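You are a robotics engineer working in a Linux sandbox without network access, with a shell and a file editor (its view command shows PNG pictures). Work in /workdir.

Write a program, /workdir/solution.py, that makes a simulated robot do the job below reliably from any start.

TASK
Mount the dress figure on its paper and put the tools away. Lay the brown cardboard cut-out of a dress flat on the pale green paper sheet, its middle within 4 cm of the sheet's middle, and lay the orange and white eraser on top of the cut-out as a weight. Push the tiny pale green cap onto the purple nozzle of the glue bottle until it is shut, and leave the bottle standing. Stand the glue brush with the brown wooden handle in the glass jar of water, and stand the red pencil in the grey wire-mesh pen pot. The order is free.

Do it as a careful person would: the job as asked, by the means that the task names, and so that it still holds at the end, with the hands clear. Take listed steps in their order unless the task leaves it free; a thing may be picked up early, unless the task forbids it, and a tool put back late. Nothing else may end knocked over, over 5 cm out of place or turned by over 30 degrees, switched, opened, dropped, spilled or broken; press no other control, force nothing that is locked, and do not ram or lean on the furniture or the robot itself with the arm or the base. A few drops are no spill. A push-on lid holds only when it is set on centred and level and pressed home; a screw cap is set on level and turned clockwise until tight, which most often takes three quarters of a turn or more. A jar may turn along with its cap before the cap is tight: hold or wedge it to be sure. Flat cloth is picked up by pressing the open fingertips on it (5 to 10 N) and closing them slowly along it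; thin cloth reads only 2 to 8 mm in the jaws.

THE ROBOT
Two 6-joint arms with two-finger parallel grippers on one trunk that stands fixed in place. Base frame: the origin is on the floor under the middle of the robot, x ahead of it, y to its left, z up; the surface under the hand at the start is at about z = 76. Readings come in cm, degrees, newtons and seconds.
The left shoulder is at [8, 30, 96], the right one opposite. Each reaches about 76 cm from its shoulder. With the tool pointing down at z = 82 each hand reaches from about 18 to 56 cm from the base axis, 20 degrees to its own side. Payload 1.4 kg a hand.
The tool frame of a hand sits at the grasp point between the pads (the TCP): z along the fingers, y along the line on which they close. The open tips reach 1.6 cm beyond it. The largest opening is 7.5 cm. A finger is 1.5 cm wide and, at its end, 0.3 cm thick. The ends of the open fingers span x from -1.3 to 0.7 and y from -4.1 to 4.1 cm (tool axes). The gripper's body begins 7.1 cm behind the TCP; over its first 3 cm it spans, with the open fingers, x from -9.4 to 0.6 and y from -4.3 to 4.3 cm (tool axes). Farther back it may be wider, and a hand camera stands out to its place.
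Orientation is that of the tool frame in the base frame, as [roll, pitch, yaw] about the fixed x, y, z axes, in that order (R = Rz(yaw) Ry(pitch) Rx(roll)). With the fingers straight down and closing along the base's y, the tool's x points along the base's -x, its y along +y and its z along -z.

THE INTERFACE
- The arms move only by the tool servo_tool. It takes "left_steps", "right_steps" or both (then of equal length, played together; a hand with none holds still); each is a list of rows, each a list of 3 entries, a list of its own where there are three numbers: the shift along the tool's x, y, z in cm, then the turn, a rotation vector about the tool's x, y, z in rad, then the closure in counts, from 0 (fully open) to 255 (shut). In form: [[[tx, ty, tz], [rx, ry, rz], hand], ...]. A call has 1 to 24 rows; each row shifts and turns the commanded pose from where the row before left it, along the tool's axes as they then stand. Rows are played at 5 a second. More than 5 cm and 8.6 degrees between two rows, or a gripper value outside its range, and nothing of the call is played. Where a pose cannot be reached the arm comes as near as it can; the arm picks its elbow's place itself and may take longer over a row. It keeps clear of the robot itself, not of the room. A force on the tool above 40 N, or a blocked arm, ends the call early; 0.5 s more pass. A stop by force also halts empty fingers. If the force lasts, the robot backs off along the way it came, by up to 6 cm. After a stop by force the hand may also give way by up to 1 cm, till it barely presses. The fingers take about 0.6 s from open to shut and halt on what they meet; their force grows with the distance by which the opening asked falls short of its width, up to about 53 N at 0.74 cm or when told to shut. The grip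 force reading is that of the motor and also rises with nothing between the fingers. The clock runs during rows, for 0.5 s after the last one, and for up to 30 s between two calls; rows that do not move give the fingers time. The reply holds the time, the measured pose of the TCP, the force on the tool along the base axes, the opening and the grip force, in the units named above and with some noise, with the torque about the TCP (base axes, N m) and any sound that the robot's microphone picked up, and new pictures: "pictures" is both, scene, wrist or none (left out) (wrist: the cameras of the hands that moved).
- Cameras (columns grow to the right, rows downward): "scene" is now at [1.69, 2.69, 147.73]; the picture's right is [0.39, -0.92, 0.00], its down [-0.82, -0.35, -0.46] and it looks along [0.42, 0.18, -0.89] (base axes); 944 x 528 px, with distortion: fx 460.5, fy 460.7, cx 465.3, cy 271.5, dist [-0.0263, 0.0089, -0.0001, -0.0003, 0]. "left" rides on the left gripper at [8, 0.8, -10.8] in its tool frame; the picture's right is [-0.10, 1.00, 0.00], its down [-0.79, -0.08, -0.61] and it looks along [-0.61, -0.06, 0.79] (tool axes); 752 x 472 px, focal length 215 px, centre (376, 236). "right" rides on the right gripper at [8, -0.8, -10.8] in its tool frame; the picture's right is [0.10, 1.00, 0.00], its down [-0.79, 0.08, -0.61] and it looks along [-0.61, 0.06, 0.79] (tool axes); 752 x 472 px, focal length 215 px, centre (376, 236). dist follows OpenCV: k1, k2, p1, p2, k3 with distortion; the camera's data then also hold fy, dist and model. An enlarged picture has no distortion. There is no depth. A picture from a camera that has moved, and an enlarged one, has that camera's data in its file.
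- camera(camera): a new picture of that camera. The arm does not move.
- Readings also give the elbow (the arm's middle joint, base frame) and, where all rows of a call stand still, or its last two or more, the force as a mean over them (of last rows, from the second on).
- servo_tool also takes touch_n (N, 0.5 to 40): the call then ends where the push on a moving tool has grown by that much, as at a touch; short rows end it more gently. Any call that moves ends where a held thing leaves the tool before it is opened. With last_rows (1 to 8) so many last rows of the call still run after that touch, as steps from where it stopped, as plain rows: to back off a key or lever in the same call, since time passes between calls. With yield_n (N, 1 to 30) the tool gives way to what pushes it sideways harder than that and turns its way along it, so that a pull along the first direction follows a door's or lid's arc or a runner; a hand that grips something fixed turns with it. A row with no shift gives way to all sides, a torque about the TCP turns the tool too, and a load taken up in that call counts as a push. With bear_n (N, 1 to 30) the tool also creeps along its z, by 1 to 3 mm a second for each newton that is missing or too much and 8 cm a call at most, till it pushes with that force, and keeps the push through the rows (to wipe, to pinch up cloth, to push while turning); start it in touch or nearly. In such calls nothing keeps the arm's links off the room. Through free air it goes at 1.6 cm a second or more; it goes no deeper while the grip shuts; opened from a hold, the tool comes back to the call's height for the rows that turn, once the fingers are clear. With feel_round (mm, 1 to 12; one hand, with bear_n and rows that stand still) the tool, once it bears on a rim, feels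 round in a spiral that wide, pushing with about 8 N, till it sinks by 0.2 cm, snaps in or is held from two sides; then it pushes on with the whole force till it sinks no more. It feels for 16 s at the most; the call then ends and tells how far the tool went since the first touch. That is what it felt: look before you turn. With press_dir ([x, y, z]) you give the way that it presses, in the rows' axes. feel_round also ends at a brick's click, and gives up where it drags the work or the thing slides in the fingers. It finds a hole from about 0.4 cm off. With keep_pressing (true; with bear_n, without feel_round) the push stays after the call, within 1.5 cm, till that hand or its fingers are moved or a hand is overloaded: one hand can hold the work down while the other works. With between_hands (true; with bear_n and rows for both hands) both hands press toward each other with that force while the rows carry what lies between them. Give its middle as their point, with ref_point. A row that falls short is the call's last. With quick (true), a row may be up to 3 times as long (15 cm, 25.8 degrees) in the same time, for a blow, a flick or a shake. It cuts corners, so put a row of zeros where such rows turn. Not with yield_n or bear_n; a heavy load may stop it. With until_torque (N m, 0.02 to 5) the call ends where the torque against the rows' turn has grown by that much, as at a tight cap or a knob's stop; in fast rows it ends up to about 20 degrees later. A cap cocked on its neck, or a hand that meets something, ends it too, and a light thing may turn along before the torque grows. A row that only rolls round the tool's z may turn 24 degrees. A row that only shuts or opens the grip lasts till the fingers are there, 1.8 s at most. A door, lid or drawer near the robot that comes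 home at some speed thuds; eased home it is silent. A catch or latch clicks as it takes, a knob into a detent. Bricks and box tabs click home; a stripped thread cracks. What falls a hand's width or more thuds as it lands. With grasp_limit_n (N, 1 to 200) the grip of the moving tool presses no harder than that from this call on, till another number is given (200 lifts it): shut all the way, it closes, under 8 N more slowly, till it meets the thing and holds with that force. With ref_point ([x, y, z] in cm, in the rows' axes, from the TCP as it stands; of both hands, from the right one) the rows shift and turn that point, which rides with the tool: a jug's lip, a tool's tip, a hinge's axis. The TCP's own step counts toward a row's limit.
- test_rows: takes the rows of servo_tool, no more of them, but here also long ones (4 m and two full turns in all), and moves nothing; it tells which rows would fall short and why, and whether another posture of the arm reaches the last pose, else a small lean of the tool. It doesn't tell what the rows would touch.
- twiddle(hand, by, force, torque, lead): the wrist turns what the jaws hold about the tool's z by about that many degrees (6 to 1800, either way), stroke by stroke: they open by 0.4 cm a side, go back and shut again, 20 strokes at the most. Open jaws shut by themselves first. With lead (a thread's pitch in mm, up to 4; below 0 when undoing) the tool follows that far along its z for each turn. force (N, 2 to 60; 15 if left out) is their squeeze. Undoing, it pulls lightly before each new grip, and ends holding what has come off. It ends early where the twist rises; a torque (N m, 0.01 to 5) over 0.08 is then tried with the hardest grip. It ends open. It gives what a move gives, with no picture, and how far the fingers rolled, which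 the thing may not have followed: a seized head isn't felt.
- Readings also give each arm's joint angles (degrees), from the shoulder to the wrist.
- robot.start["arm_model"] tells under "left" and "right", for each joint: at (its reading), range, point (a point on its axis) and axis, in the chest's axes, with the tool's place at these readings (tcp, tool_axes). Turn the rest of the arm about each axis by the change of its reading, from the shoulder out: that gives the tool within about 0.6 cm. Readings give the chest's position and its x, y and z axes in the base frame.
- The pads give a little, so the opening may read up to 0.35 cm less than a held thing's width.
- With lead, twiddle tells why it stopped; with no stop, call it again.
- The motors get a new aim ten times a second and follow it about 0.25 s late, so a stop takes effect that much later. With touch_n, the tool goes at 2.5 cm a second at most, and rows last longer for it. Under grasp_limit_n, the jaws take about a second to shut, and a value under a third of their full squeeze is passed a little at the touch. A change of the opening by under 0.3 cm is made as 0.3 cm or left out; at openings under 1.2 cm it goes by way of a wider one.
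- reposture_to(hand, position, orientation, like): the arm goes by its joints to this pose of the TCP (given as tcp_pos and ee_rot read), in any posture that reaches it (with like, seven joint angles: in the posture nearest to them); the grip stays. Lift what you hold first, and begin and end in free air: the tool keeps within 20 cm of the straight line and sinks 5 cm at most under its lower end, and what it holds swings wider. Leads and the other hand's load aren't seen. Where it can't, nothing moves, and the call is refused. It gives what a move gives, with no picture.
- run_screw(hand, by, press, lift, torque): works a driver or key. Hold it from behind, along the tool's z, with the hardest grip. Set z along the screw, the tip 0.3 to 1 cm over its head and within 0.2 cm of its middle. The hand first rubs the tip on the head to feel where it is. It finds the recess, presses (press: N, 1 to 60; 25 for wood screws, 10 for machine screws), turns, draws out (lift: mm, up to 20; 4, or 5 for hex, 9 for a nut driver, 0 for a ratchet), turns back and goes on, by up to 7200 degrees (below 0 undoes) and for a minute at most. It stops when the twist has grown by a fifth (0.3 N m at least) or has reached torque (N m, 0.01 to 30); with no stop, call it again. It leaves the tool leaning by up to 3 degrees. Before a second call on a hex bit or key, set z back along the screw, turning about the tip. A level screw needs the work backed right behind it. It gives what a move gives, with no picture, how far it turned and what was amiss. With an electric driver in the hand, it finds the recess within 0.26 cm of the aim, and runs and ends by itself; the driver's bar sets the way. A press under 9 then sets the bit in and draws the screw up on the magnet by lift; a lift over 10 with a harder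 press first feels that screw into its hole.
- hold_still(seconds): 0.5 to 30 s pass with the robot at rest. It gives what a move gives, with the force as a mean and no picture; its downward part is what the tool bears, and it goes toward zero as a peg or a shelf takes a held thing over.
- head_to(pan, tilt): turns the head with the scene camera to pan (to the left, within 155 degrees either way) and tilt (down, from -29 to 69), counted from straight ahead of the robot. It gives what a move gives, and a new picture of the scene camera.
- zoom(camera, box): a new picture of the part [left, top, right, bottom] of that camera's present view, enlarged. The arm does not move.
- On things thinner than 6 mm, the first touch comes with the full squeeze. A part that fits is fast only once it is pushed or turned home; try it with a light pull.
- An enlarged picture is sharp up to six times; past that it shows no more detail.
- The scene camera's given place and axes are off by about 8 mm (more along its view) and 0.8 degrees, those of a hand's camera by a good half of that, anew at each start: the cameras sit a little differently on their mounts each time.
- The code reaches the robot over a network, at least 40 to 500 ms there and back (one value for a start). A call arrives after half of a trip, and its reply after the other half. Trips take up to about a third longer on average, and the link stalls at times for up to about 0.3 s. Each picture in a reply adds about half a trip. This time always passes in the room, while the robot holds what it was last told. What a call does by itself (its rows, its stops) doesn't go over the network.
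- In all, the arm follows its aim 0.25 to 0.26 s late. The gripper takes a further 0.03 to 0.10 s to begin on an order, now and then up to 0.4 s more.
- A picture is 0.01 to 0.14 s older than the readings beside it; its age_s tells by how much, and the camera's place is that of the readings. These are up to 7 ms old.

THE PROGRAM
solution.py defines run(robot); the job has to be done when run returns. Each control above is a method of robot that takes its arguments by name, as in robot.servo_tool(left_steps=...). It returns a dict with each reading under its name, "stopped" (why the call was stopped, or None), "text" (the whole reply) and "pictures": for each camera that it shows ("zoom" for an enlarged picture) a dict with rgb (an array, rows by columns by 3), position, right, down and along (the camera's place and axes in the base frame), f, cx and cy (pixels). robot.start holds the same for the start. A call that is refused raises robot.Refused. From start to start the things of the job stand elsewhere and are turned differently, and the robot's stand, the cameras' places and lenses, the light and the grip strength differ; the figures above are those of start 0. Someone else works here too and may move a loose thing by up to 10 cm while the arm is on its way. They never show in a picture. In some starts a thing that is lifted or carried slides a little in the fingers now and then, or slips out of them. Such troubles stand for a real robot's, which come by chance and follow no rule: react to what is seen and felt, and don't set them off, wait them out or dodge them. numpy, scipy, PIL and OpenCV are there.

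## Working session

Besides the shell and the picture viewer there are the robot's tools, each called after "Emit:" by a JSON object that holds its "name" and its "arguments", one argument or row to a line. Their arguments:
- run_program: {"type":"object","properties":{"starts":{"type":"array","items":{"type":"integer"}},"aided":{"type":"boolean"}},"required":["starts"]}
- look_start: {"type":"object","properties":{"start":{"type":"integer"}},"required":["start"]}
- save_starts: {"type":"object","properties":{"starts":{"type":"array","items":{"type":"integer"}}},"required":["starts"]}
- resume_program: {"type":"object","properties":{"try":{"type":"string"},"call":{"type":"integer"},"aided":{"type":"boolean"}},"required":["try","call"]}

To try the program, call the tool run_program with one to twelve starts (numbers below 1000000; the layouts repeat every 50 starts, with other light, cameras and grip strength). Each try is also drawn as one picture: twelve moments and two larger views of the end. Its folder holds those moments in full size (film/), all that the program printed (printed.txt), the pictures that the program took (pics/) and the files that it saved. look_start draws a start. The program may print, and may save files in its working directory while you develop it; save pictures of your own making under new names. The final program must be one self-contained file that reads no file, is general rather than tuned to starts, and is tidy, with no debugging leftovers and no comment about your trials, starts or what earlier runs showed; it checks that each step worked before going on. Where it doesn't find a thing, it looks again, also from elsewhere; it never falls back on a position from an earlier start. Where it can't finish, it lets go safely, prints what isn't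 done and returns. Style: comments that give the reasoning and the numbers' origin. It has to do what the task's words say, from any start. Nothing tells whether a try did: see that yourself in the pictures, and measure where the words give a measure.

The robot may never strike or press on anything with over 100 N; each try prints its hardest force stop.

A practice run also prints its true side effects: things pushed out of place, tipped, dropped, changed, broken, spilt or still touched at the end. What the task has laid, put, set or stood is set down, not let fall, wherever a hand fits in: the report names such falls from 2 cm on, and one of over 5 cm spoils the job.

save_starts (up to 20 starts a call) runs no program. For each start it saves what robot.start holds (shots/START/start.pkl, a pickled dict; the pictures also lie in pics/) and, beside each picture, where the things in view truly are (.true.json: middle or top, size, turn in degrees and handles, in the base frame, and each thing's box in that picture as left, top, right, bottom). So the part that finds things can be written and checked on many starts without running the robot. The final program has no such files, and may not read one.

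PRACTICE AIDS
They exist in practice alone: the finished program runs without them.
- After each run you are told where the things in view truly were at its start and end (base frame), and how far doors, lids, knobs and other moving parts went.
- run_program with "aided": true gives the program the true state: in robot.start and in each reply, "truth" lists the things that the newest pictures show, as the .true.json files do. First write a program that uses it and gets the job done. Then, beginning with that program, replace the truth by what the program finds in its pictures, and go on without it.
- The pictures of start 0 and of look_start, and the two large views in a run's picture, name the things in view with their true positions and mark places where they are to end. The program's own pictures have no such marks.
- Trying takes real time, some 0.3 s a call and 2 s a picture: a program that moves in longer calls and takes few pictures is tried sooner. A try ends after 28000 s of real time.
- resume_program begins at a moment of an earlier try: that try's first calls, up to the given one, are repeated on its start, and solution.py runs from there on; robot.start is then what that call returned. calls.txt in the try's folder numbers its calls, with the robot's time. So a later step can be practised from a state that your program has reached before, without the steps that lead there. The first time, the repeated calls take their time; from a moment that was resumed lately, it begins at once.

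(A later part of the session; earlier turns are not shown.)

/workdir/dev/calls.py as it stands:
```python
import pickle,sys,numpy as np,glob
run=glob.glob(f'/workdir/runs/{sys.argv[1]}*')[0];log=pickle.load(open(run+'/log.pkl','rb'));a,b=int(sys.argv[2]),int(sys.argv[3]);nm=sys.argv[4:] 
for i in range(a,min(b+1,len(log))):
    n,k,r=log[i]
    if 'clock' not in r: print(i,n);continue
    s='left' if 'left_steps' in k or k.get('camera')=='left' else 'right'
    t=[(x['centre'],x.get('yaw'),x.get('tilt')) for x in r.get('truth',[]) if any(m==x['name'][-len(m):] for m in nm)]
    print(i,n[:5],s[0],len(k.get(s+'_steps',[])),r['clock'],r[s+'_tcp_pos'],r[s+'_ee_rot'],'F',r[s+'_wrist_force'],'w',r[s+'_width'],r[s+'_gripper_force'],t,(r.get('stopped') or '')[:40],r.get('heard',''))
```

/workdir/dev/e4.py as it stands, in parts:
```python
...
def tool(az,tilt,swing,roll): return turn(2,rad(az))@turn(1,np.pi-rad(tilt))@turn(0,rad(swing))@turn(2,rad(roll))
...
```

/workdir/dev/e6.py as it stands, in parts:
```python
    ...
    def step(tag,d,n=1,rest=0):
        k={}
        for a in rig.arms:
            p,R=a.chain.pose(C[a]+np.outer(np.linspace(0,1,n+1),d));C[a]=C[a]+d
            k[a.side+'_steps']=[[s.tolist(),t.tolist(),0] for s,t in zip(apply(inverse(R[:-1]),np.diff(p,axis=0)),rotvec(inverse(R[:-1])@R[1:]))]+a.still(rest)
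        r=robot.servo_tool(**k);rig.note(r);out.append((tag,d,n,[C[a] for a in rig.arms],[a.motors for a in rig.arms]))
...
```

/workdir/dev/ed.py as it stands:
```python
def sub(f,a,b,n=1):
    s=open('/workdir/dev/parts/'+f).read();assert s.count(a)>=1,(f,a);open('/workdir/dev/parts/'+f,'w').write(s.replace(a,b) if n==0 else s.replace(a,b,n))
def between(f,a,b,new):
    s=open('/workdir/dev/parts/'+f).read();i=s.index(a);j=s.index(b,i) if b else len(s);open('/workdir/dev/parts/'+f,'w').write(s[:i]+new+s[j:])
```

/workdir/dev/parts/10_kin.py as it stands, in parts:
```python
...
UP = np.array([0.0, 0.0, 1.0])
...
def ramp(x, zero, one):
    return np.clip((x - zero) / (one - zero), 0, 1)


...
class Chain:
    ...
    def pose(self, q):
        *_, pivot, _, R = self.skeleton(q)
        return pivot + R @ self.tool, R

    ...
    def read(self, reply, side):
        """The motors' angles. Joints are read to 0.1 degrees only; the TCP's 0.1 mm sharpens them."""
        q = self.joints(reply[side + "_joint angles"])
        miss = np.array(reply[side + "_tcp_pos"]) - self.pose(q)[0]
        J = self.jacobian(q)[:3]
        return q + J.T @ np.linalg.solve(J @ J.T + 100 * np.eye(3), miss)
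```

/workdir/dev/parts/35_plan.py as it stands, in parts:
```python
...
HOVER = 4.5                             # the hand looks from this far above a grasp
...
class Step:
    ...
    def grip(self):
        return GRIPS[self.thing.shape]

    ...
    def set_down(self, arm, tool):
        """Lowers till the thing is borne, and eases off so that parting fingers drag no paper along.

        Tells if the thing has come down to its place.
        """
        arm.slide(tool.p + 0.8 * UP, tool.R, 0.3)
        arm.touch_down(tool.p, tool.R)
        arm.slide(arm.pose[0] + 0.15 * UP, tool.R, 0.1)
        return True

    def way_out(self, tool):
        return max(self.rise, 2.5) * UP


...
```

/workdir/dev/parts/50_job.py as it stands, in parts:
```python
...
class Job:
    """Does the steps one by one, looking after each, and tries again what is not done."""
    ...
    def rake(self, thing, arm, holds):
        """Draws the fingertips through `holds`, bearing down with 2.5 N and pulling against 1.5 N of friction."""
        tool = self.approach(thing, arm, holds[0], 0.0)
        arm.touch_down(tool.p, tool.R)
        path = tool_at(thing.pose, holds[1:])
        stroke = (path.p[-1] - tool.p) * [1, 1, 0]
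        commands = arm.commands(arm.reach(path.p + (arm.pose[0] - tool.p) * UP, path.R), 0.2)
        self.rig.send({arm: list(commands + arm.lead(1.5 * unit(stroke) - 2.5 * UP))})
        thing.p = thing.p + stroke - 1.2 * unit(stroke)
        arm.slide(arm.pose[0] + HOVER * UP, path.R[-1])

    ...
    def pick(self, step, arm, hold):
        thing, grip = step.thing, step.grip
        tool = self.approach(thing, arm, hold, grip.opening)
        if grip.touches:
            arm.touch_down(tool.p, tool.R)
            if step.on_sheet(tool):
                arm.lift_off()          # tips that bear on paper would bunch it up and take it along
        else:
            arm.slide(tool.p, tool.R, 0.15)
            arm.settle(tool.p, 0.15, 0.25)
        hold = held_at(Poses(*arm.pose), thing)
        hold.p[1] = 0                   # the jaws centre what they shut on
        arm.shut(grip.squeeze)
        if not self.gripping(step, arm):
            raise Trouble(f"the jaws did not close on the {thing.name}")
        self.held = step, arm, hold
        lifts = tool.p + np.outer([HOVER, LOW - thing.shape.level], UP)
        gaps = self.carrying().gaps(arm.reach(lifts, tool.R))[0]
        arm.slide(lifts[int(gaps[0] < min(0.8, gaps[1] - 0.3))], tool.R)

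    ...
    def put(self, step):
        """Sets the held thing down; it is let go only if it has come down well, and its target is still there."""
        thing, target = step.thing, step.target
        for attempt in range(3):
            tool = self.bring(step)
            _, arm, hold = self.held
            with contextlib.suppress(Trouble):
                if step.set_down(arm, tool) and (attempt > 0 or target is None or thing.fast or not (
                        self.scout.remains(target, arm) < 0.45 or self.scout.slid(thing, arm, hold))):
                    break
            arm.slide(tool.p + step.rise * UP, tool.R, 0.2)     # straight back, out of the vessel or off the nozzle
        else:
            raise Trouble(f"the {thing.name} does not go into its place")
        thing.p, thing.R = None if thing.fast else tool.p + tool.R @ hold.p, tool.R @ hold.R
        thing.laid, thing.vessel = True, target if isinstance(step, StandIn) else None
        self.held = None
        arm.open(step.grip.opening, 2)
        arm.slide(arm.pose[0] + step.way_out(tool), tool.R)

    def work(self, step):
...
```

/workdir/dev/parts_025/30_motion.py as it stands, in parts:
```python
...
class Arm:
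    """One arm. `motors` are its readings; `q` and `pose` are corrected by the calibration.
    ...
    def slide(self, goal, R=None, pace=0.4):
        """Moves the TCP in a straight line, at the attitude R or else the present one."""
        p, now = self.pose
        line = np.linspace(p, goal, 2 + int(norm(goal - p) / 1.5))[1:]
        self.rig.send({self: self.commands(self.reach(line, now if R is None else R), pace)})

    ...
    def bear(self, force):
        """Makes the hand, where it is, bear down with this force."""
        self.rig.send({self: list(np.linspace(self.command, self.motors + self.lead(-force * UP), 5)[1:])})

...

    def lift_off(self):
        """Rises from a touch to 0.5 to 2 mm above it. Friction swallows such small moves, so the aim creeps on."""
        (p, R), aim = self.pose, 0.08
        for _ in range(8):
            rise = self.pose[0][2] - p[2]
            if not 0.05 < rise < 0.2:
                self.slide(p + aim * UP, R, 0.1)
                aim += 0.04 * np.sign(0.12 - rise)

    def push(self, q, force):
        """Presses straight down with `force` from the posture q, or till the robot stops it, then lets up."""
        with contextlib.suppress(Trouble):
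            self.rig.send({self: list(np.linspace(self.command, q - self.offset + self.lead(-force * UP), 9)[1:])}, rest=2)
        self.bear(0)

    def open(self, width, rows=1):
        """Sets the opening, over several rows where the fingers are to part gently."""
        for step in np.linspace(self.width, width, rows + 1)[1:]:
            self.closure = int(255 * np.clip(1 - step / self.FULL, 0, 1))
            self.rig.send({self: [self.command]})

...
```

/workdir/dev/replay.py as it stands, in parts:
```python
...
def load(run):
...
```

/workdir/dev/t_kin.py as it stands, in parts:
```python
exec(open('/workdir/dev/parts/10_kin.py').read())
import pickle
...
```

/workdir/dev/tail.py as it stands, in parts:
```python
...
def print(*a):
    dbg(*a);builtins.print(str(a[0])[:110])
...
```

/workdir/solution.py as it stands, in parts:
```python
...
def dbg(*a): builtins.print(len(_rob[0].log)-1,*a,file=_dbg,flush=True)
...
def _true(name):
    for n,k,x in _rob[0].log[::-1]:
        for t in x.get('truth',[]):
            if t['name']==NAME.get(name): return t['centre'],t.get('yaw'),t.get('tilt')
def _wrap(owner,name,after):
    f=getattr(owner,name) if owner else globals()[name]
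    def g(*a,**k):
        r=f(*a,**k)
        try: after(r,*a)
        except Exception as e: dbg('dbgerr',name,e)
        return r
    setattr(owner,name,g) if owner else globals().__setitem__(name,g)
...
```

```bash
cd /workdir && cat runs/026_start331/debug.txt | cut -c1-220 | head -70
```

```text
21    spot bottle 11 True 0.75/0.53 [53.4   8.22 76.  ] ([53.2, 8.0, 82.4], 68.0, 0)
21    spot pot 11 True 0.84/0.77 [62.27  0.47 76.  ] ([62.3, 0.5, 80.9], -161.0, 0)
21    spot jar 11 True 0.56/0.45 [48.35 -6.   76.  ] ([48.4, -6.0, 80.4], -153.0, 0)
21    spot sheet 11 True 0.90/0.85 [ 28.91 -16.91  76.  ] ([29.0, -17.0, 76.2], None, None)
21    spot cut-out 11 True 0.95/0.90 [ 49.55 -17.04  76.  ] ([49.5, -17.0, 76.2], -109.0, 0)
21    spot eraser 11 True 0.85/0.65 [ 62.57 -23.3   76.6 ] ([63.6, -23.9, 76.6], -34.0, 0)
21    spot pencil 11 True 1.00/0.97 [33.59 15.44 76.4 ] ([34.0, 15.0, 76.4], 146.0, 0)
21    spot brush 11 True 0.97/0.92 [44.81 34.03 76.6 ] ([44.8, 33.7, 76.6], -136.0, 1)
21    spot cap 11 True 0.88/0.71 [32.97  5.22 76.  ] 0.75/0.62 [79.17 24.62 76.75] ([33.0, 5.0, 77.1], -90.0, 0)
21  plan MountFigure cut-out 0.5 right
24    spot cut-out hand True 0.79/0.78 [ 49.59 -16.96  76.  ] ([49.5, -17.0, 76.2], -109.0, 0)
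24   measure cut-out True
29 lifted cut-out r tilt9 w3.01 bel [ 49.46 -16.93  80.08] true ([49.3, -17.0, 80.2], -109.0, 1) tgt (array([ 28.91, -16.91,  76.  ]), ([29.0, -17.0, 76.2], None, None))
31 Looking again: stopped in row 13 (right hand): the held thing left the tool; the commanded pose is now the measured one
56    spot cut-out 11 True 0.80/0.72 [ 27.91 -16.74  76.  ] ([28.0, -16.8, 76.3], -90.0, 1)
56  plan MountFigure cut-out 2.0 right
59    spot cut-out hand True 0.90/0.87 [ 28.06 -16.7   76.  ] ([28.0, -16.8, 76.3], -90.0, 1)
59   measure cut-out True
64   lift_off [ 30.62 -16.72  77.87]
65 Looking again: the jaws did not close on the cut-out
70    spot cut-out 1 True 0.68/0.60 [ 27.76 -16.81  76.  ] ([27.6, -16.8, 76.5], -90.0, 3)
70  plan MountFigure cut-out 2.0 right
73    spot cut-out hand True 0.70/0.63 [ 27.8  -16.59  76.  ] ([27.6, -16.8, 76.5], -90.0, 3)
73   measure cut-out True
79   lift_off [ 30.53 -16.59  77.93]
81 lifted cut-out r tilt0 w3.04 bel [ 27.94 -16.61  80.16] true ([27.6, -16.8, 80.3], -90.0, 1) tgt (array([ 28.91, -16.91,  76.  ]), ([28.8, -17.4, 81.1], None, None))
83    remains sheet 0.04
83   measure sheet False
84   make_way [ 40.43 -14.18 100.57]
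85    spot sheet 1 False -0.16/0.20 [ 48.31 -26.56  76.  ] ([39.0, -14.8, 98.6], None, None)
85 Looking again: the sheet is not where it was
89 over cut-out r tilt1 w3.04 bel [ 29.9  -11.95  79.95] true ([30.0, -12.6, 80.1], 0.0, 1) tgt None
99    spot sheet 1 True 0.76/0.73 [ 31.56 -11.81  76.  ] ([30.6, -11.6, 77.0], None, None)
99    spot cut-out 1 False 0.00/0.00 [ 30. -12.  76.] ([29.9, -12.7, 76.2], 1.0, 0)
117    spot cut-out 11 False 0.27/0.20 [31.4  51.93 76.  ] ([29.9, -12.7, 76.2], 1.0, 0)
117    spot cut-out 11 False 0.27/0.20 [31.03 47.8  76.  ] ([29.9, -12.7, 76.2], 1.0, 0)
135    spot cut-out 11 False 0.28/0.19 [27.91 52.38 76.  ] ([29.9, -12.7, 76.2], 1.0, 0)
135    spot cut-out 11 False 0.27/0.20 [27.88 52.38 76.  ] ([29.9, -12.7, 76.2], 1.0, 0)
135  plan CapBottle cap 1.2 left
139    spot cap hand True 0.94/0.91 [32.66  4.97 76.  ] 0.65/0.47 [33.36  5.47 76.75] ([33.0, 5.0, 77.1], -90.0, 0)
139   measure cap True
145 lifted cap l tilt10 w1.3 bel [32.49  5.01 80.55] true ([32.8, 4.9, 81.8], -87.0, 4) tgt (array([53.4 ,  8.22, 76.  ]), ([53.2, 8.0, 82.4], 68.0, 0))
149    spot bottle hand True 0.69/0.52 [53.07  8.1  76.  ] ([53.2, 8.0, 82.4], 68.0, 0)
149   measure bottle True
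149 over cap l tilt10 w1.3 bel [53.32  8.12 90.42] true ([53.4, 8.0, 91.8], 92.0, 4) tgt (array([53.07,  8.1 , 76.  ]), ([53.2, 8.0, 82.4], 68.0, 0))
161    spot bottle 1 True 0.60/0.39 [53.41  8.14 76.  ] ([53.2, 8.0, 82.4], 68.0, 0)
179    spot cut-out 11 False 0.23/0.17 [31.44 51.78 76.  ] ([29.9, -12.7, 76.2], 1.0, 0)
179    spot cut-out 11 False 0.23/0.16 [31.48 49.38 76.  ] ([29.9, -12.7, 76.2], 1.0, 0)
197    spot cut-out 11 False 0.30/0.23 [60.28 52.26 76.  ] ([29.9, -12.7, 76.2], 1.0, 0)
197    spot cut-out 11 False 0.29/0.23 [60.28 52.26 76.  ] ([29.9, -12.7, 76.2], 1.0, 0)
197  plan StandIn pencil 0.8 left
200    spot pencil hand True 0.92/0.92 [33.56 15.22 76.4 ] ([34.0, 15.0, 76.4], 146.0, 0)
200   measure pencil True
206 lifted pencil l tilt0 w0.64 bel [33.49 15.24 80.71] true ([33.8, 14.9, 80.4], 146.0, 52) tgt (array([62.27,  0.47, 76.  ]), ([62.3, 0.5, 80.9], -161.0, 0))
211    remains pot 1.0
211   measure pot True
211 over pencil l tilt80 w0.64 bel [62.19 -0.35 97.53] true ([62.4, -0.4, 97.5], 97.0, 84) tgt (array([62.27,  0.47, 76.  ]), ([62.3, 0.5, 80.9], -161.0, 0))
219    remains pot 1.03
227    spot pencil 1 True 0.90/0.82 [62.5  -0.56 83.62] ([62.9, -1.0, 83.5], 95.0, 105)
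245    spot cut-out 11 False 0.27/0.18 [27.91 52.45 76.  ] ([29.9, -12.7, 76.2], 1.0, 0)
245    spot cut-out 11 False 0.29/0.21 [28.25 59.35 76.  ] ([29.9, -12.7, 76.2], 1.0, 0)
263    spot cut-out 11 False 0.23/0.17 [31.21 52.08 76.  ] ([29.9, -12.7, 76.2], 1.0, 0)
263    spot cut-out 11 False 0.24/0.16 [44.23 33.78 76.  ] ([29.9, -12.7, 76.2], 1.0, 0)
263  plan StandIn brush 0.3 left
266    spot brush hand True 0.84/0.75 [44.47 33.88 76.6 ] ([44.8, 33.7, 76.6], -136.0, 1)
266   measure brush True
271 lifted brush l tilt10 w0.62 bel [44.3  33.82 80.77] true ([44.7, 33.7, 80.5], -136.0, 10) tgt (array([48.35, -6.  , 76.  ]), ([48.4, -6.0, 80.4], -153.0, 0))
279    remains jar 0.93
279   measure jar True
279 over brush l tilt61 w0.62 bel [48.56 -7.4  96.25] true ([48.7, -7.4, 96.1], 97.0, 71) tgt (array([48.35, -6.  , 76.  ]), ([48.4, -6.0, 80.4], -153.0, 0))
```

```bash
cd /workdir && cat runs/026_start368/debug.txt | cut -c1-220 | head -60
```

```text
21    spot bottle 11 True 0.68/0.45 [44.85 -4.2  76.  ] ([44.6, -3.3, 82.4], 140.0, 0)
21    spot pot 11 True 0.83/0.76 [60.77  0.55 76.  ] ([60.9, 1.3, 80.9], -30.0, 0)
21    spot jar 11 True 0.64/0.61 [ 55.75 -14.2   76.  ] ([56.1, -13.5, 80.4], -117.0, 0)
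21    spot sheet 11 True 0.83/0.85 [ 28.62 -17.47  76.  ] ([29.0, -17.0, 76.2], None, None)
21    spot cut-out 11 True 0.97/0.91 [ 49.48 -28.55  76.  ] ([49.8, -27.9, 76.2], -136.0, 0)
21    spot eraser 11 True 0.92/0.84 [ 63.45 -17.78  76.6 ] ([63.8, -16.1, 76.6], 89.0, 0)
21    spot pencil 11 True 0.99/0.95 [36.88 13.97 76.4 ] ([37.5, 14.1, 76.4], 144.0, 0)
21    spot brush 11 True 0.98/0.91 [45.75 21.75 76.6 ] ([45.8, 22.2, 76.6], -1.0, 1)
21    spot cap 11 True 0.92/0.82 [32.82  4.6  76.  ] 0.72/0.60 [79.06 19.51 76.75] ([33.0, 5.0, 77.1], -90.0, 0)
21  plan MountFigure cut-out 0.0 right
24    spot cut-out hand True 0.81/0.79 [ 49.55 -28.62  76.  ] ([49.8, -27.9, 76.2], -136.0, 0)
24   measure cut-out True
29 lifted cut-out r tilt1 w3.04 bel [ 49.44 -28.48  80.27] true ([49.8, -27.8, 80.2], -136.0, 1) tgt (array([ 28.62, -17.47,  76.  ]), ([29.0, -17.0, 76.2], None, None))
31    remains sheet 0.96
31   measure sheet True
31 over cut-out r tilt0 w3.02 bel [ 28.62 -17.52  79.99] true ([28.9, -17.1, 80.2], -90.0, 1) tgt (array([ 28.62, -17.47,  76.  ]), ([29.0, -17.0, 76.2], None, None))
37    remains sheet 0.93
42    spot cut-out 1 True 0.94/0.88 [ 28.59 -17.51  76.05] ([28.8, -17.0, 76.3], -90.0, 1)
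42  drag eraser 5.4 right [[ 6.39 -8.    0.11]]
42  plan WeighDown eraser 7.0 right
47    spot eraser hand True 0.99/0.97 [ 63.67 -17.85  76.6 ] ([63.8, -16.1, 76.6], 89.0, 0)
47   measure eraser True
53 Looking again: the arm cannot reach along its way
59    spot eraser 1 True 0.83/0.69 [ 70.16 -26.89  76.6 ] ([70.7, -25.1, 76.6], 78.0, 0)
59  plan WeighDown eraser 5.7 right
59  plan SetAside eraser 3.8 right
64    spot eraser hand True 0.87/0.79 [ 70.41 -26.59  76.6 ] ([70.7, -25.1, 76.6], 78.0, 0)
64   measure eraser True
68 lifted eraser r tilt40 w2.26 bel [ 70.14 -26.77  80.14] true ([71.0, -24.9, 80.0], 53.0, 1) tgt (array([ 28.59, -17.51,  76.05]), ([28.8, -17.0, 76.3], -90.0, 1))
71    spot cut-out hand True 0.97/0.93 [ 28.36 -17.54  76.05] ([28.8, -17.0, 76.3], -90.0, 1)
71   measure cut-out True
71 over eraser r tilt41 w2.26 bel [ 28.71 -17.58  80.72] true ([30.2, -18.0, 80.9], -53.0, 1) tgt (array([ 28.37, -17.55,  76.05]), ([28.8, -17.0, 76.3], -90.0, 1))
77    remains cut-out 1.01
82    spot sheet 1 False -0.31/-0.22 [  9.88 -14.94  76.  ] ([36.6, -50.3, 76.1], None, None)
82    spot cut-out 1 False 0.01/0.01 [ 29.75 -16.46  76.05] ([36.8, -50.2, 76.2], -3.0, 0)
82    spot eraser 1 False 0.00/0.00 [ 28.57 -17.55  76.95] ([38.0, -49.2, 76.9], 29.0, 0)
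100    spot sheet 11 True 0.74/0.70 [ 36.31 -50.75  76.  ] ([36.6, -50.3, 76.1], None, None)
100    spot cut-out 11 False 0.40/0.27 [ 35.49 -52.89  76.  ] ([36.8, -50.2, 76.2], -3.0, 0)
100    spot cut-out 11 True 0.82/0.77 [ 36.35 -50.79  76.  ] ([36.8, -50.2, 76.2], -3.0, 0)
100    spot eraser 11 True 0.95/0.83 [ 36.47 -50.6   76.6 ] ([38.0, -49.2, 76.9], 29.0, 0)
100  plan CapBottle cap 0.1 right
105    spot cap hand True 0.93/0.91 [32.64  4.79 76.  ] 0.93/0.56 [31.96  4.76 76.75] ([33.0, 5.0, 77.1], -90.0, 0)
105   measure cap True
110 lifted cap r tilt0 w1.33 bel [32.41  4.62 80.18] true ([32.8, 4.9, 81.4], -90.0, 4) tgt (array([44.85, -4.2 , 76.  ]), ([44.6, -3.3, 82.4], 140.0, 0))
114    spot bottle hand True 0.69/0.62 [44.27 -3.93 76.  ] ([44.6, -3.3, 82.4], 140.0, 0)
114   measure bottle True
114 over cap r tilt0 w1.33 bel [44.97 -4.39 90.45] true ([45.1, -3.7, 91.9], 50.0, 4) tgt (array([44.27, -3.93, 76.  ]), ([44.6, -3.3, 82.4], 140.0, 0))
125    spot bottle 1 True 0.58/0.41 [44.74 -3.74 76.  ] ([44.6, -3.3, 82.4], 140.0, 0)
125  plan StandIn pencil 0.3 left
128    spot pencil hand True 1.00/0.92 [36.5  14.22 76.4 ] ([37.5, 14.1, 76.4], 144.0, 0)
128   measure pencil True
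133 lifted pencil l tilt10 w0.61 bel [36.34 14.29 80.75] true ([37.3, 14.1, 80.6], 144.0, 2) tgt (array([60.77,  0.55, 76.  ]), ([60.9, 1.3, 80.9], -30.0, 0))
138    remains pot 0.96
138   measure pot True
138 over pencil l tilt62 w0.61 bel [61.72 -0.3  97.09] true ([62.0, 0.2, 97.7], 128.0, 71) tgt (array([60.77,  0.55, 76.  ]), ([60.9, 1.3, 80.9], -30.0, 0))
146    remains pot 1.03
154    spot pencil 1 True 0.78/0.68 [59.7  -0.48 84.79] ([61.6, -0.2, 83.5], 128.0, 57)
154  plan StandIn brush inf None
154  plan SetAside brush 0.3 left
157    spot brush hand False 0.00/0.00 [46.03 21.56 76.6 ] ([40.0, 14.1, 76.5], 8.0, 147)
```

```bash
cd /workdir && python3 dev/calls.py 026_start331 59 82 cut-out sheet | cut -c1-260; python3 - <<'E'
import pickle
log=pickle.load(open('runs/026_start331/log.pkl','rb'))
for i in (59,66,70,73,80):
    for t in log[i][2].get('truth',[]):
        if 'sheet' in t['name'] or 'cut-out' in t['name']: print(i,t)
E
```

```text
59 camera
60 servo r 5 113.1 [31.02, -17.09, 79.38] [-178.1, -1.1, -178.2] F [0.3, 0.1, 0.8] w 4.99 0.1 [([28.0, -16.8, 76.3], -90.0, 1), ([29.0, -17.0, 76.2], None, None)]  
61 servo r 3 114.2 [31.09, -17.09, 79.35] [-178.1, -0.9, -177.8] F [0.8, 0.6, 0.3] w 4.99 0.1 [([28.0, -16.8, 76.3], -90.0, 1), ([29.0, -17.0, 76.2], None, None)]  
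62 servo r 8 116.4 [31.0, -17.1, 77.63] [-178.0, -1.1, -178.2] F [-0.6, 0.6, 5.6] w 4.99 0.0 [([28.0, -16.8, 76.2], -90.0, 1), ([29.0, -17.0, 76.2], None, None)]  
63 servo r 4 117.8 [30.98, -17.06, 77.65] [-178.0, -1.0, -178.1] F [0.2, 0.9, 3.4] w 4.99 0.1 [([28.0, -16.8, 76.2], -90.0, 1), ([29.0, -17.0, 76.2], None, None)]  
64 servo r 3 119.0 [30.78, -17.08, 77.74] [-177.9, -1.5, -178.1] F [-0.3, -0.4, -2.5] w 4.99 0.2 [([27.9, -16.9, 76.2], -90.0, 1), ([28.9, -17.0, 76.2], None, None)]  
65 servo r 4 123.1 [30.97, -17.0, 77.94] [-178.2, -1.3, -178.2] F [-0.1, -1.2, -0.9] w 0.0 1.1 [([27.7, -16.9, 76.2], -90.0, 0), ([28.9, -17.0, 76.2], None, None)]  
66 servo r 1 124.1 [30.96, -16.97, 77.94] [-178.2, -1.3, -178.2] F [0.2, -0.9, -1.4] w 1.3 0.1 [([27.7, -16.8, 76.2], -90.0, 0), ([28.9, -17.0, 76.2], None, None)]  
67 servo r 1 125.1 [30.97, -16.99, 77.95] [-178.2, -1.3, -178.2] F [-0.1, -0.7, -1.6] w 2.51 0.1 [([27.7, -16.7, 76.2], -90.0, 0), ([28.9, -17.0, 76.2], None, None)]  
68 servo r 5 126.7 [30.92, -16.98, 81.01] [-178.3, -1.1, -178.2] F [3.5, 1.0, -2.3] w 2.51 0.0 [([27.6, -16.8, 76.5], -90.0, 3), ([28.8, -17.0, 76.2], None, None)]  
69 servo r 22 131.9 [13.98, -59.83, 99.12] [179.9, -0.4, 105.1] F [-2.5, 7.5, -3.2] w 2.51 0.1 [([27.6, -16.8, 76.5], -90.0, 3), ([28.8, -17.0, 76.2], None, None)]  
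70 camera
71 servo r 1 133.2 [13.96, -59.85, 99.12] [179.9, -0.3, 105.1] F [0.5, 0.9, 0.2] w 4.99 0.0 [([27.6, -16.8, 76.5], -90.0, 3), ([28.8, -17.0, 76.2], None, None)]  
72 servo r 21 138.3 [30.71, -17.09, 81.87] [-177.7, -1.0, -177.7] F [-0.1, 0.1, 1.6] w 4.99 0.0 [([27.6, -16.8, 76.5], -90.0, 3), ([28.8, -17.0, 76.2], None, None)]  
73 camera
74 servo r 5 140.0 [30.75, -16.9, 79.35] [-177.9, -1.0, -178.3] F [0.1, -1.0, 2.8] w 4.99 0.1 [([27.6, -16.8, 76.5], -90.0, 3), ([28.8, -17.0, 76.2], None, None)]  
75 servo r 3 141.2 [30.9, -16.96, 79.35] [-177.9, -0.7, -178.1] F [-0.8, 0.3, 0.8] w 4.99 0.1 [([27.6, -16.8, 76.5], -90.0, 3), ([28.8, -17.0, 76.2], None, None)]  
76 servo r 8 143.4 [30.76, -16.96, 77.63] [-178.0, -1.1, -178.5] F [-1.1, 0.5, 7.5] w 4.99 0.1 [([27.9, -16.5, 76.3], -87.0, 3), ([28.8, -17.1, 77.0], None, None)]  
77 servo r 4 144.8 [30.75, -16.94, 77.65] [-177.9, -1.0, -178.4] F [0.1, -1.3, 4.6] w 4.99 0.1 [([27.9, -16.5, 76.3], -87.0, 3), ([28.8, -17.1, 77.0], None, None)]  
78 servo r 3 145.9 [30.71, -16.84, 77.92] [-178.1, -1.1, -178.4] F [-0.7, -0.3, -0.2] w 4.99 0.1 [([28.0, -16.7, 76.3], -87.0, 1), ([28.9, -17.2, 76.9], None, None)]  thud
79 servo r 3 147.1 [30.69, -16.96, 77.79] [-178.1, -1.1, -178.3] F [2.2, 0.8, 3.0] w 4.99 0.0 [([28.0, -16.4, 76.2], -85.0, 0), ([28.8, -17.2, 76.7], None, None)]  
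80 servo r 4 149.9 [30.7, -17.0, 77.76] [-178.1, -1.1, -178.4] F [0.1, 0.9, 3.2] w 3.04 13.7 [([27.4, -16.7, 76.2], -90.0, 0), ([28.7, -17.3, 77.4], None, None)]  
81 servo r 6 151.6 [30.83, -16.95, 81.96] [-177.9, -0.8, -177.9] F [3.2, 0.8, -3.2] w 3.04 12.8 [([27.6, -16.8, 80.3], -90.0, 1), ([28.8, -17.4, 81.1], None, None)]  
82 servo r 4 153.5 [31.6, -17.17, 81.77] [-178.3, -1.6, -178.2] F [-2.1, 0.1, 0.4] w 3.04 13.2 [([28.3, -16.9, 80.2], -90.0, 0), ([29.6, -17.5, 80.9], None, None)]  
59 {'name': 'cardboard dress cut-out', 'centre': [28.0, -16.8, 76.3], 'size': [6.7, 17.2, 0.3], 'yaw': -90.0, 'tilt': 1, 'foot_top_z': [76.0, 76.5]}
59 {'name': 'green paper sheet', 'centre': [29.0, -17.0, 76.2], 'corners': [[39.9, -31.3, 77.4], [39.1, -1.9, 76.1], [18.1, -2.4, 76.1], [18.9, -32.0, 77.0]], 'top_z': 77.4, 'own_corners': [[18.1, -2.4, 76.1], [18.9, -32.0, 77.0], [39.9, -31.3, 77.4], [39.1, -1.9, 76.1]], 'lies_open': 1.0}
66 {'name': 'cardboard dress cut-out', 'centre': [27.7, -16.8, 76.2], 'size': [6.7, 17.2, 0.3], 'yaw': -90.0, 'tilt': 0, 'foot_top_z': [76.0, 76.4]}
66 {'name': 'green paper sheet', 'centre': [28.9, -17.0, 76.2], 'corners': [[39.7, -31.5, 77.1], [39.0, -2.0, 76.1], [18.0, -2.5, 76.1], [18.7, -31.9, 76.7]], 'top_z': 77.2, 'own_corners': [[18.0, -2.5, 76.1], [18.7, -31.9, 76.7], [39.7, -31.5, 77.1], [39.0, -2.0, 76.1]], 'lies_open': 1.0}
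70 {'name': 'cardboard dress cut-out', 'centre': [27.6, -16.8, 76.5], 'size': [6.7, 17.2, 0.3], 'yaw': -90.0, 'tilt': 3, 'foot_top_z': [76.0, 76.9]}
70 {'name': 'green paper sheet', 'centre': [28.8, -17.0, 76.2], 'corners': [[39.6, -31.4, 77.4], [39.0, -1.9, 76.1], [18.0, -2.5, 76.1], [18.6, -31.9, 76.6]], 'top_z': 77.4, 'own_corners': [[18.0, -2.5, 76.1], [18.6, -31.9, 76.6], [39.6, -31.4, 77.4], [39.0, -1.9, 76.1]], 'lies_open': 1.0}
73 {'name': 'cardboard dress cut-out', 'centre': [27.6, -16.8, 76.5], 'size': [6.7, 17.2, 0.3], 'yaw': -90.0, 'tilt': 3, 'foot_top_z': [76.0, 76.9]}
73 {'name': 'green paper sheet', 'centre': [28.8, -17.0, 76.2], 'corners': [[39.6, -31.4, 77.4], [39.0, -1.9, 76.1], [18.0, -2.5, 76.1], [18.6, -31.9, 76.6]], 'top_z': 77.4, 'own_corners': [[18.0, -2.5, 76.1], [18.6, -31.9, 76.6], [39.6, -31.4, 77.4], [39.0, -1.9, 76.1]], 'lies_open': 1.0}
80 {'name': 'cardboard dress cut-out', 'centre': [27.4, -16.7, 76.2], 'size': [6.7, 17.2, 0.3], 'yaw': -90.0, 'tilt': 0, 'foot_top_z': [76.0, 76.4]}
80 {'name': 'green paper sheet', 'centre': [28.7, -17.3, 77.4], 'corners': [[38.8, -32.2, 77.3], [38.9, -3.0, 79.2], [18.4, -2.6, 77.7], [18.5, -31.1, 81.5]], 'top_z': 81.5, 'own_corners': [[18.4, -2.6, 77.7], [18.5, -31.1, 81.5], [38.8, -32.2, 77.3], [38.9, -3.0, 79.2]], 'lies_open': 0.96}
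```

```bash
cd /workdir && for r in runs/022* runs/024*; do echo $r; grep -n -E "REPICK|lift_off|lifted cut|Looking|remains sheet" $r/debug.txt | cut -c1-200; done
```

```text
runs/022_start27
15:35 lifted cut-out r tilt0 w3.05 bel [ 29.67 -36.42  80.35] true ([30.3, -36.2, 80.5], 142.0, 0) tgt None
21:58 lifted cut-out r tilt10 w1.23 bel [41.91 -0.24 79.88] true ([42.3, -0.1, 79.9], -150.0, 1) tgt (array([ 15.44, -25.41,  76.  ]), ([15.6, -25.4, 76.2], None, None))
22:61    remains sheet nan
25:65    remains sheet nan
28:71    remains sheet nan
runs/022_start29
15:29 lifted cut-out r tilt10 w3.04 bel [ 20.44 -43.44  77.35] true ([22.0, -42.9, 77.4], -147.0, 1) tgt None
22:52 lifted cut-out r tilt10 w1.22 bel [ 53.82 -23.75  80.36] true ([55.0, -23.7, 80.3], 1.0, 1) tgt (array([ 11.03, -21.56,  76.  ]), ([12.0, -21.9, 76.2], None, None))
23:56    remains sheet nan
25:57 Looking again: stopped in row 8 (right hand): the held thing left the tool; the commanded pose is now the measured one
31:93 lifted cut-out r tilt10 w1.19 bel [ 16.38 -24.16  77.11] true ([18.9, -23.4, 79.3], 131.0, 1) tgt (array([ 11.03, -21.56,  76.  ]), ([13.0, -22.1, 76.7], None, None))
32:96    remains sheet nan
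34:99 Looking again: stopped in row 20 (right hand): the force on the tool passed its limit at 43 N (the readings are from after the stop); the commanded pose is now the measured one
42:124 lifted cut-out r tilt10 w1.22 bel [ 41.93 -20.18  80.44] true ([43.5, -20.2, 80.4], 60.0, 1) tgt (array([ 13.88, -22.28,  76.  ]), ([15.5, -22.8, 76.4], None, None))
43:124 Looking again: there is no clear way
50:145 lifted cut-out r tilt10 w1.22 bel [49.85 -8.02 80.27] true ([50.9, -8.0, 80.3], 0.0, 1) tgt (array([ 13.88, -22.28,  76.  ]), ([15.5, -22.8, 76.4], None, None))
51:145 Looking again: there is no clear way
58:166 lifted cut-out r tilt10 w1.22 bel [ 41.63 -19.69  80.46] true ([43.2, -19.7, 80.4], 61.0, 1) tgt (array([ 13.88, -22.28,  76.  ]), ([15.5, -22.8, 76.4], None, None))
59:166 Looking again: there is no clear way
66:187 lifted cut-out r tilt10 w1.22 bel [49.74 -7.7  80.48] true ([50.8, -7.8, 80.5], 0.0, 1) tgt (array([ 13.88, -22.28,  76.  ]), ([15.5, -22.8, 76.4], None, None))
67:187 Looking again: there is no clear way
runs/024_start302
13:30 lifted cut-out r tilt0 w3.06 bel [ 39.88 -10.16  80.23] true ([40.2, -10.7, 80.4], -4.0, 0) tgt (array([23.84, -7.16, 76.  ]), ([24.0, -7.0, 76.2], None, None))
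14:32    remains sheet 1.01
17:37    remains sheet 1.01
18:40 REPICK
24:51   lift_off [25.1  -4.67 78.18]
25:52 Looking again: the jaws did not close on the cut-out
30:66   lift_off [25.91 -4.77 78.07]
31:68 lifted cut-out r tilt0 w3.08 bel [24.62 -7.12 79.98] true ([24.8, -7.7, 80.4], -31.0, 2) tgt (array([23.09, -6.88, 76.  ]), ([23.4, -7.0, 78.2], None, None))
32:70    remains sheet nan
36:74    remains sheet 1.02
39:80    remains sheet 0.99
52:102 Looking again: this hold does not take the eraser to its place
74:152   lift_off [45.55 -7.15 78.02]
75:154 lifted cut-out r tilt0 w1.22 bel [50.65 -8.53 79.99] true ([50.9, -9.1, 80.2], -106.0, 1) tgt (array([ 39.69, -17.28,  76.  ]), ([39.9, -17.4, 77.2], None, None))
76:156    remains sheet 1.5
79:162    remains sheet 1.52
90:180 Looking again: the cut-out is not where it was
117:273 Looking again: the pencil is not to be seen from above
runs/024_start303
16:47 lifted cut-out r tilt0 w1.23 bel [ 46.74 -21.79  80.35] true ([47.9, -21.2, 80.3], 75.0, 1) tgt (array([ 23.  , -17.56,  76.  ]), ([24.0, -17.0, 76.2], None, None))
17:50    remains sheet nan
21:54    remains sheet nan
24:59    remains sheet nan
25:62 REPICK
35:109   lift_off [ 24.84 -12.36  77.95]
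36:111 lifted cut-out r tilt0 w1.21 bel [ 23.01 -17.68  80.19] true ([24.1, -17.1, 80.4], 160.0, 1) tgt (array([ 22.94, -17.72,  76.  ]), ([24.0, -17.0, 76.2], None, None))
37:113    remains sheet nan
41:117    remains sheet nan
44:123    remains sheet nan
runs/024_start305
13:30 lifted cut-out r tilt1 w3.06 bel [ 57.72 -20.48  80.1 ] true ([58.0, -20.4, 80.2], 35.0, 1) tgt (array([ 28.62, -11.94,  76.  ]), ([29.0, -12.0, 76.2], None, None))
14:33    remains sheet 1.01
17:38    remains sheet 1.0
18:41 REPICK
23:51   lift_off [ 31.56 -12.18  78.36]
24:53 lifted cut-out l tilt0 w3.02 bel [ 28.25 -12.24  79.68] true ([28.6, -12.1, 80.0], -90.0, 0) tgt (array([ 28.62, -11.94,  76.  ]), ([29.0, -12.0, 76.2], None, None))
25:55    remains sheet 1.03
28:61    remains sheet 1.06
runs/024_start309
16:48 lifted cut-out r tilt1 w3.09 bel [ 42.13 -11.06  79.82] true ([42.1, -10.8, 79.9], -7.0, 1) tgt (array([ 24.03, -12.5 ,  76.  ]), ([24.0, -12.0, 76.2], None, None))
17:50    remains sheet 0.97
20:55    remains sheet 0.97
21:58 REPICK
28:91   lift_off [ 24.51 -10.12  77.96]
29:93 lifted cut-out r tilt0 w3.02 bel [ 23.15 -12.4   80.  ] true ([23.2, -12.5, 80.1], -29.0, 0) tgt (array([ 23.31, -12.28,  76.  ]), ([23.3, -11.6, 76.2], None, None))
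30:95    remains sheet 1.03
33:101    remains sheet 1.01
runs/024_start313
13:29 lifted cut-out r tilt0 w1.21 bel [ 51.19 -25.33  79.98] true ([51.7, -25.3, 80.0], -92.0, 1) tgt (array([ 28.34, -12.03,  76.  ]), ([29.0, -12.0, 76.2], None, None))
14:32    remains sheet 1.0
17:37    remains sheet 0.93
18:40 REPICK
23:51   lift_off [ 29.23 -14.8   77.92]
24:53 lifted cut-out r tilt0 w3.04 bel [ 27.84 -12.29  80.19] true ([28.4, -11.8, 80.4], -149.0, 1) tgt (array([ 28.34, -12.03,  76.  ]), ([29.0, -12.0, 76.2], None, None))
25:56    remains sheet 0.99
28:62    remains sheet 0.98
```

```bash
cd /workdir && cp -r dev/parts dev/parts_029 && python3 - <<'E'
exec(open('dev/ed.py').read())
sub('10_kin.py','''    return np.clip((x - zero) / (one - zero), 0, 1)''','''    return (np.clip(x, min(zero, one), max(zero, one)) - zero) / (one - zero)''')
between('30_motion.py','    def lift_off(self):','    def push(self','''    def lift_off(self):
        """Rises from a touch to 0.5 to 2 mm above it. Friction swallows such small moves, so the aim creeps on.

        The joints are left leaning downward on their friction, so that nothing wedges the hand further up.
        """
        (p, R), aim = self.pose, 0.08
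        for _ in range(8):
            rise = self.pose[0][2] - p[2]
            if not 0.05 < rise < 0.2:
                self.slide(p + aim * UP, R, 0.1)
                aim += 0.04 * np.sign(0.12 - rise)
        self.bear(1)

''')
sub('35_plan.py','''        arm.slide(arm.pose[0] + 0.15 * UP, tool.R, 0.1)
        return True

    def way_out(self, tool):
        return max(self.rise, 2.5) * UP
''','''        arm.lift_off()
        return True

    def leave(self, arm, tool):
        """Parts the fingers just enough, and rises slowly at first, as a tip may still be touching paper."""
        arm.open(arm.width + (1.4 if self.thing.shape.flat else 2.3), 2)
        arm.slide(arm.pose[0] + 0.6 * UP, tool.R, 0.05)
        arm.slide(arm.pose[0] + max(self.rise - 0.6, 2) * UP, tool.R)
''')
sub('35_plan.py','''    def way_out(self, tool):
        return UP - 4 * tool.R[:, 2]
''','''    def leave(self, arm, tool):
        """Draws back along the fingers, as the stick may come to lean on one of them."""
        arm.open(self.grip.opening, 2)
        arm.slide(arm.pose[0] + UP - 4 * tool.R[:, 2], tool.R)
''')
sub('50_job.py','''        arm.open(step.grip.opening, 2)
        arm.slide(arm.pose[0] + step.way_out(tool), tool.R)
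''','''        step.leave(arm, tool)
''')
sub('50_job.py','''        arm.slide(arm.pose[0] + HOVER * UP, path.R[-1])''','''        arm.slide(path.p[-1] + HOVER * UP, path.R[-1])''')
E
cat > dev/exp_repick.txt <<'E'

# ---- experiment: repeated picks off the sheet
_n=[0]
def _sheet():
    for n,k,x in _rob[0].log[::-1]:
        for t in x.get('truth',[]):
            if t['name']=='green paper sheet': return t['centre'],t['top_z']
_shut=Arm.shut
def _shut2(s,sq):
    if _n[0]: sq=[16,6][_n[0]%2]
    z=s.pose[0][2];_shut(s,sq);dbg('EXP shut',_n[0],sq,'dz',round(s.pose[0][2]-z,2),'w',s.width,_sheet())
Arm.shut=_shut2
_lo=Arm.lift_off
def _lo2(s):
    z=s.pose[0][2];c=len(_rob[0].log);_lo(s);dbg('EXP lift_off',round(s.pose[0][2]-z,2),len(_rob[0].log)-c,'calls')
Arm.lift_off=_lo2
def _again(r,job,step):
    dbg('EXP put',_sheet(),_true('cut-out'))
    if step is job.mounting:
        _n[0]+=1
        if _n[0]>4: raise SystemExit
        step.thing.laid=False
_wrap(Job,'put',_again)
_wrap(Job,'pick',lambda r,*a:dbg('EXP picked',_sheet()))
_init=Job.__init__
def _init2(s,robot):
    _init(s,robot);s.steps=s.steps[:1];s.TRIES=8
Job.__init__=_init2
_run=run
def run(robot):
    try: _run(robot)
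    except SystemExit: pass
E
sh dev/build.sh; cat dev/exp_repick.txt >> solution.py; python3 -c "import ast;ast.parse(open('solution.py').read())"
```

```text
(no output)
```

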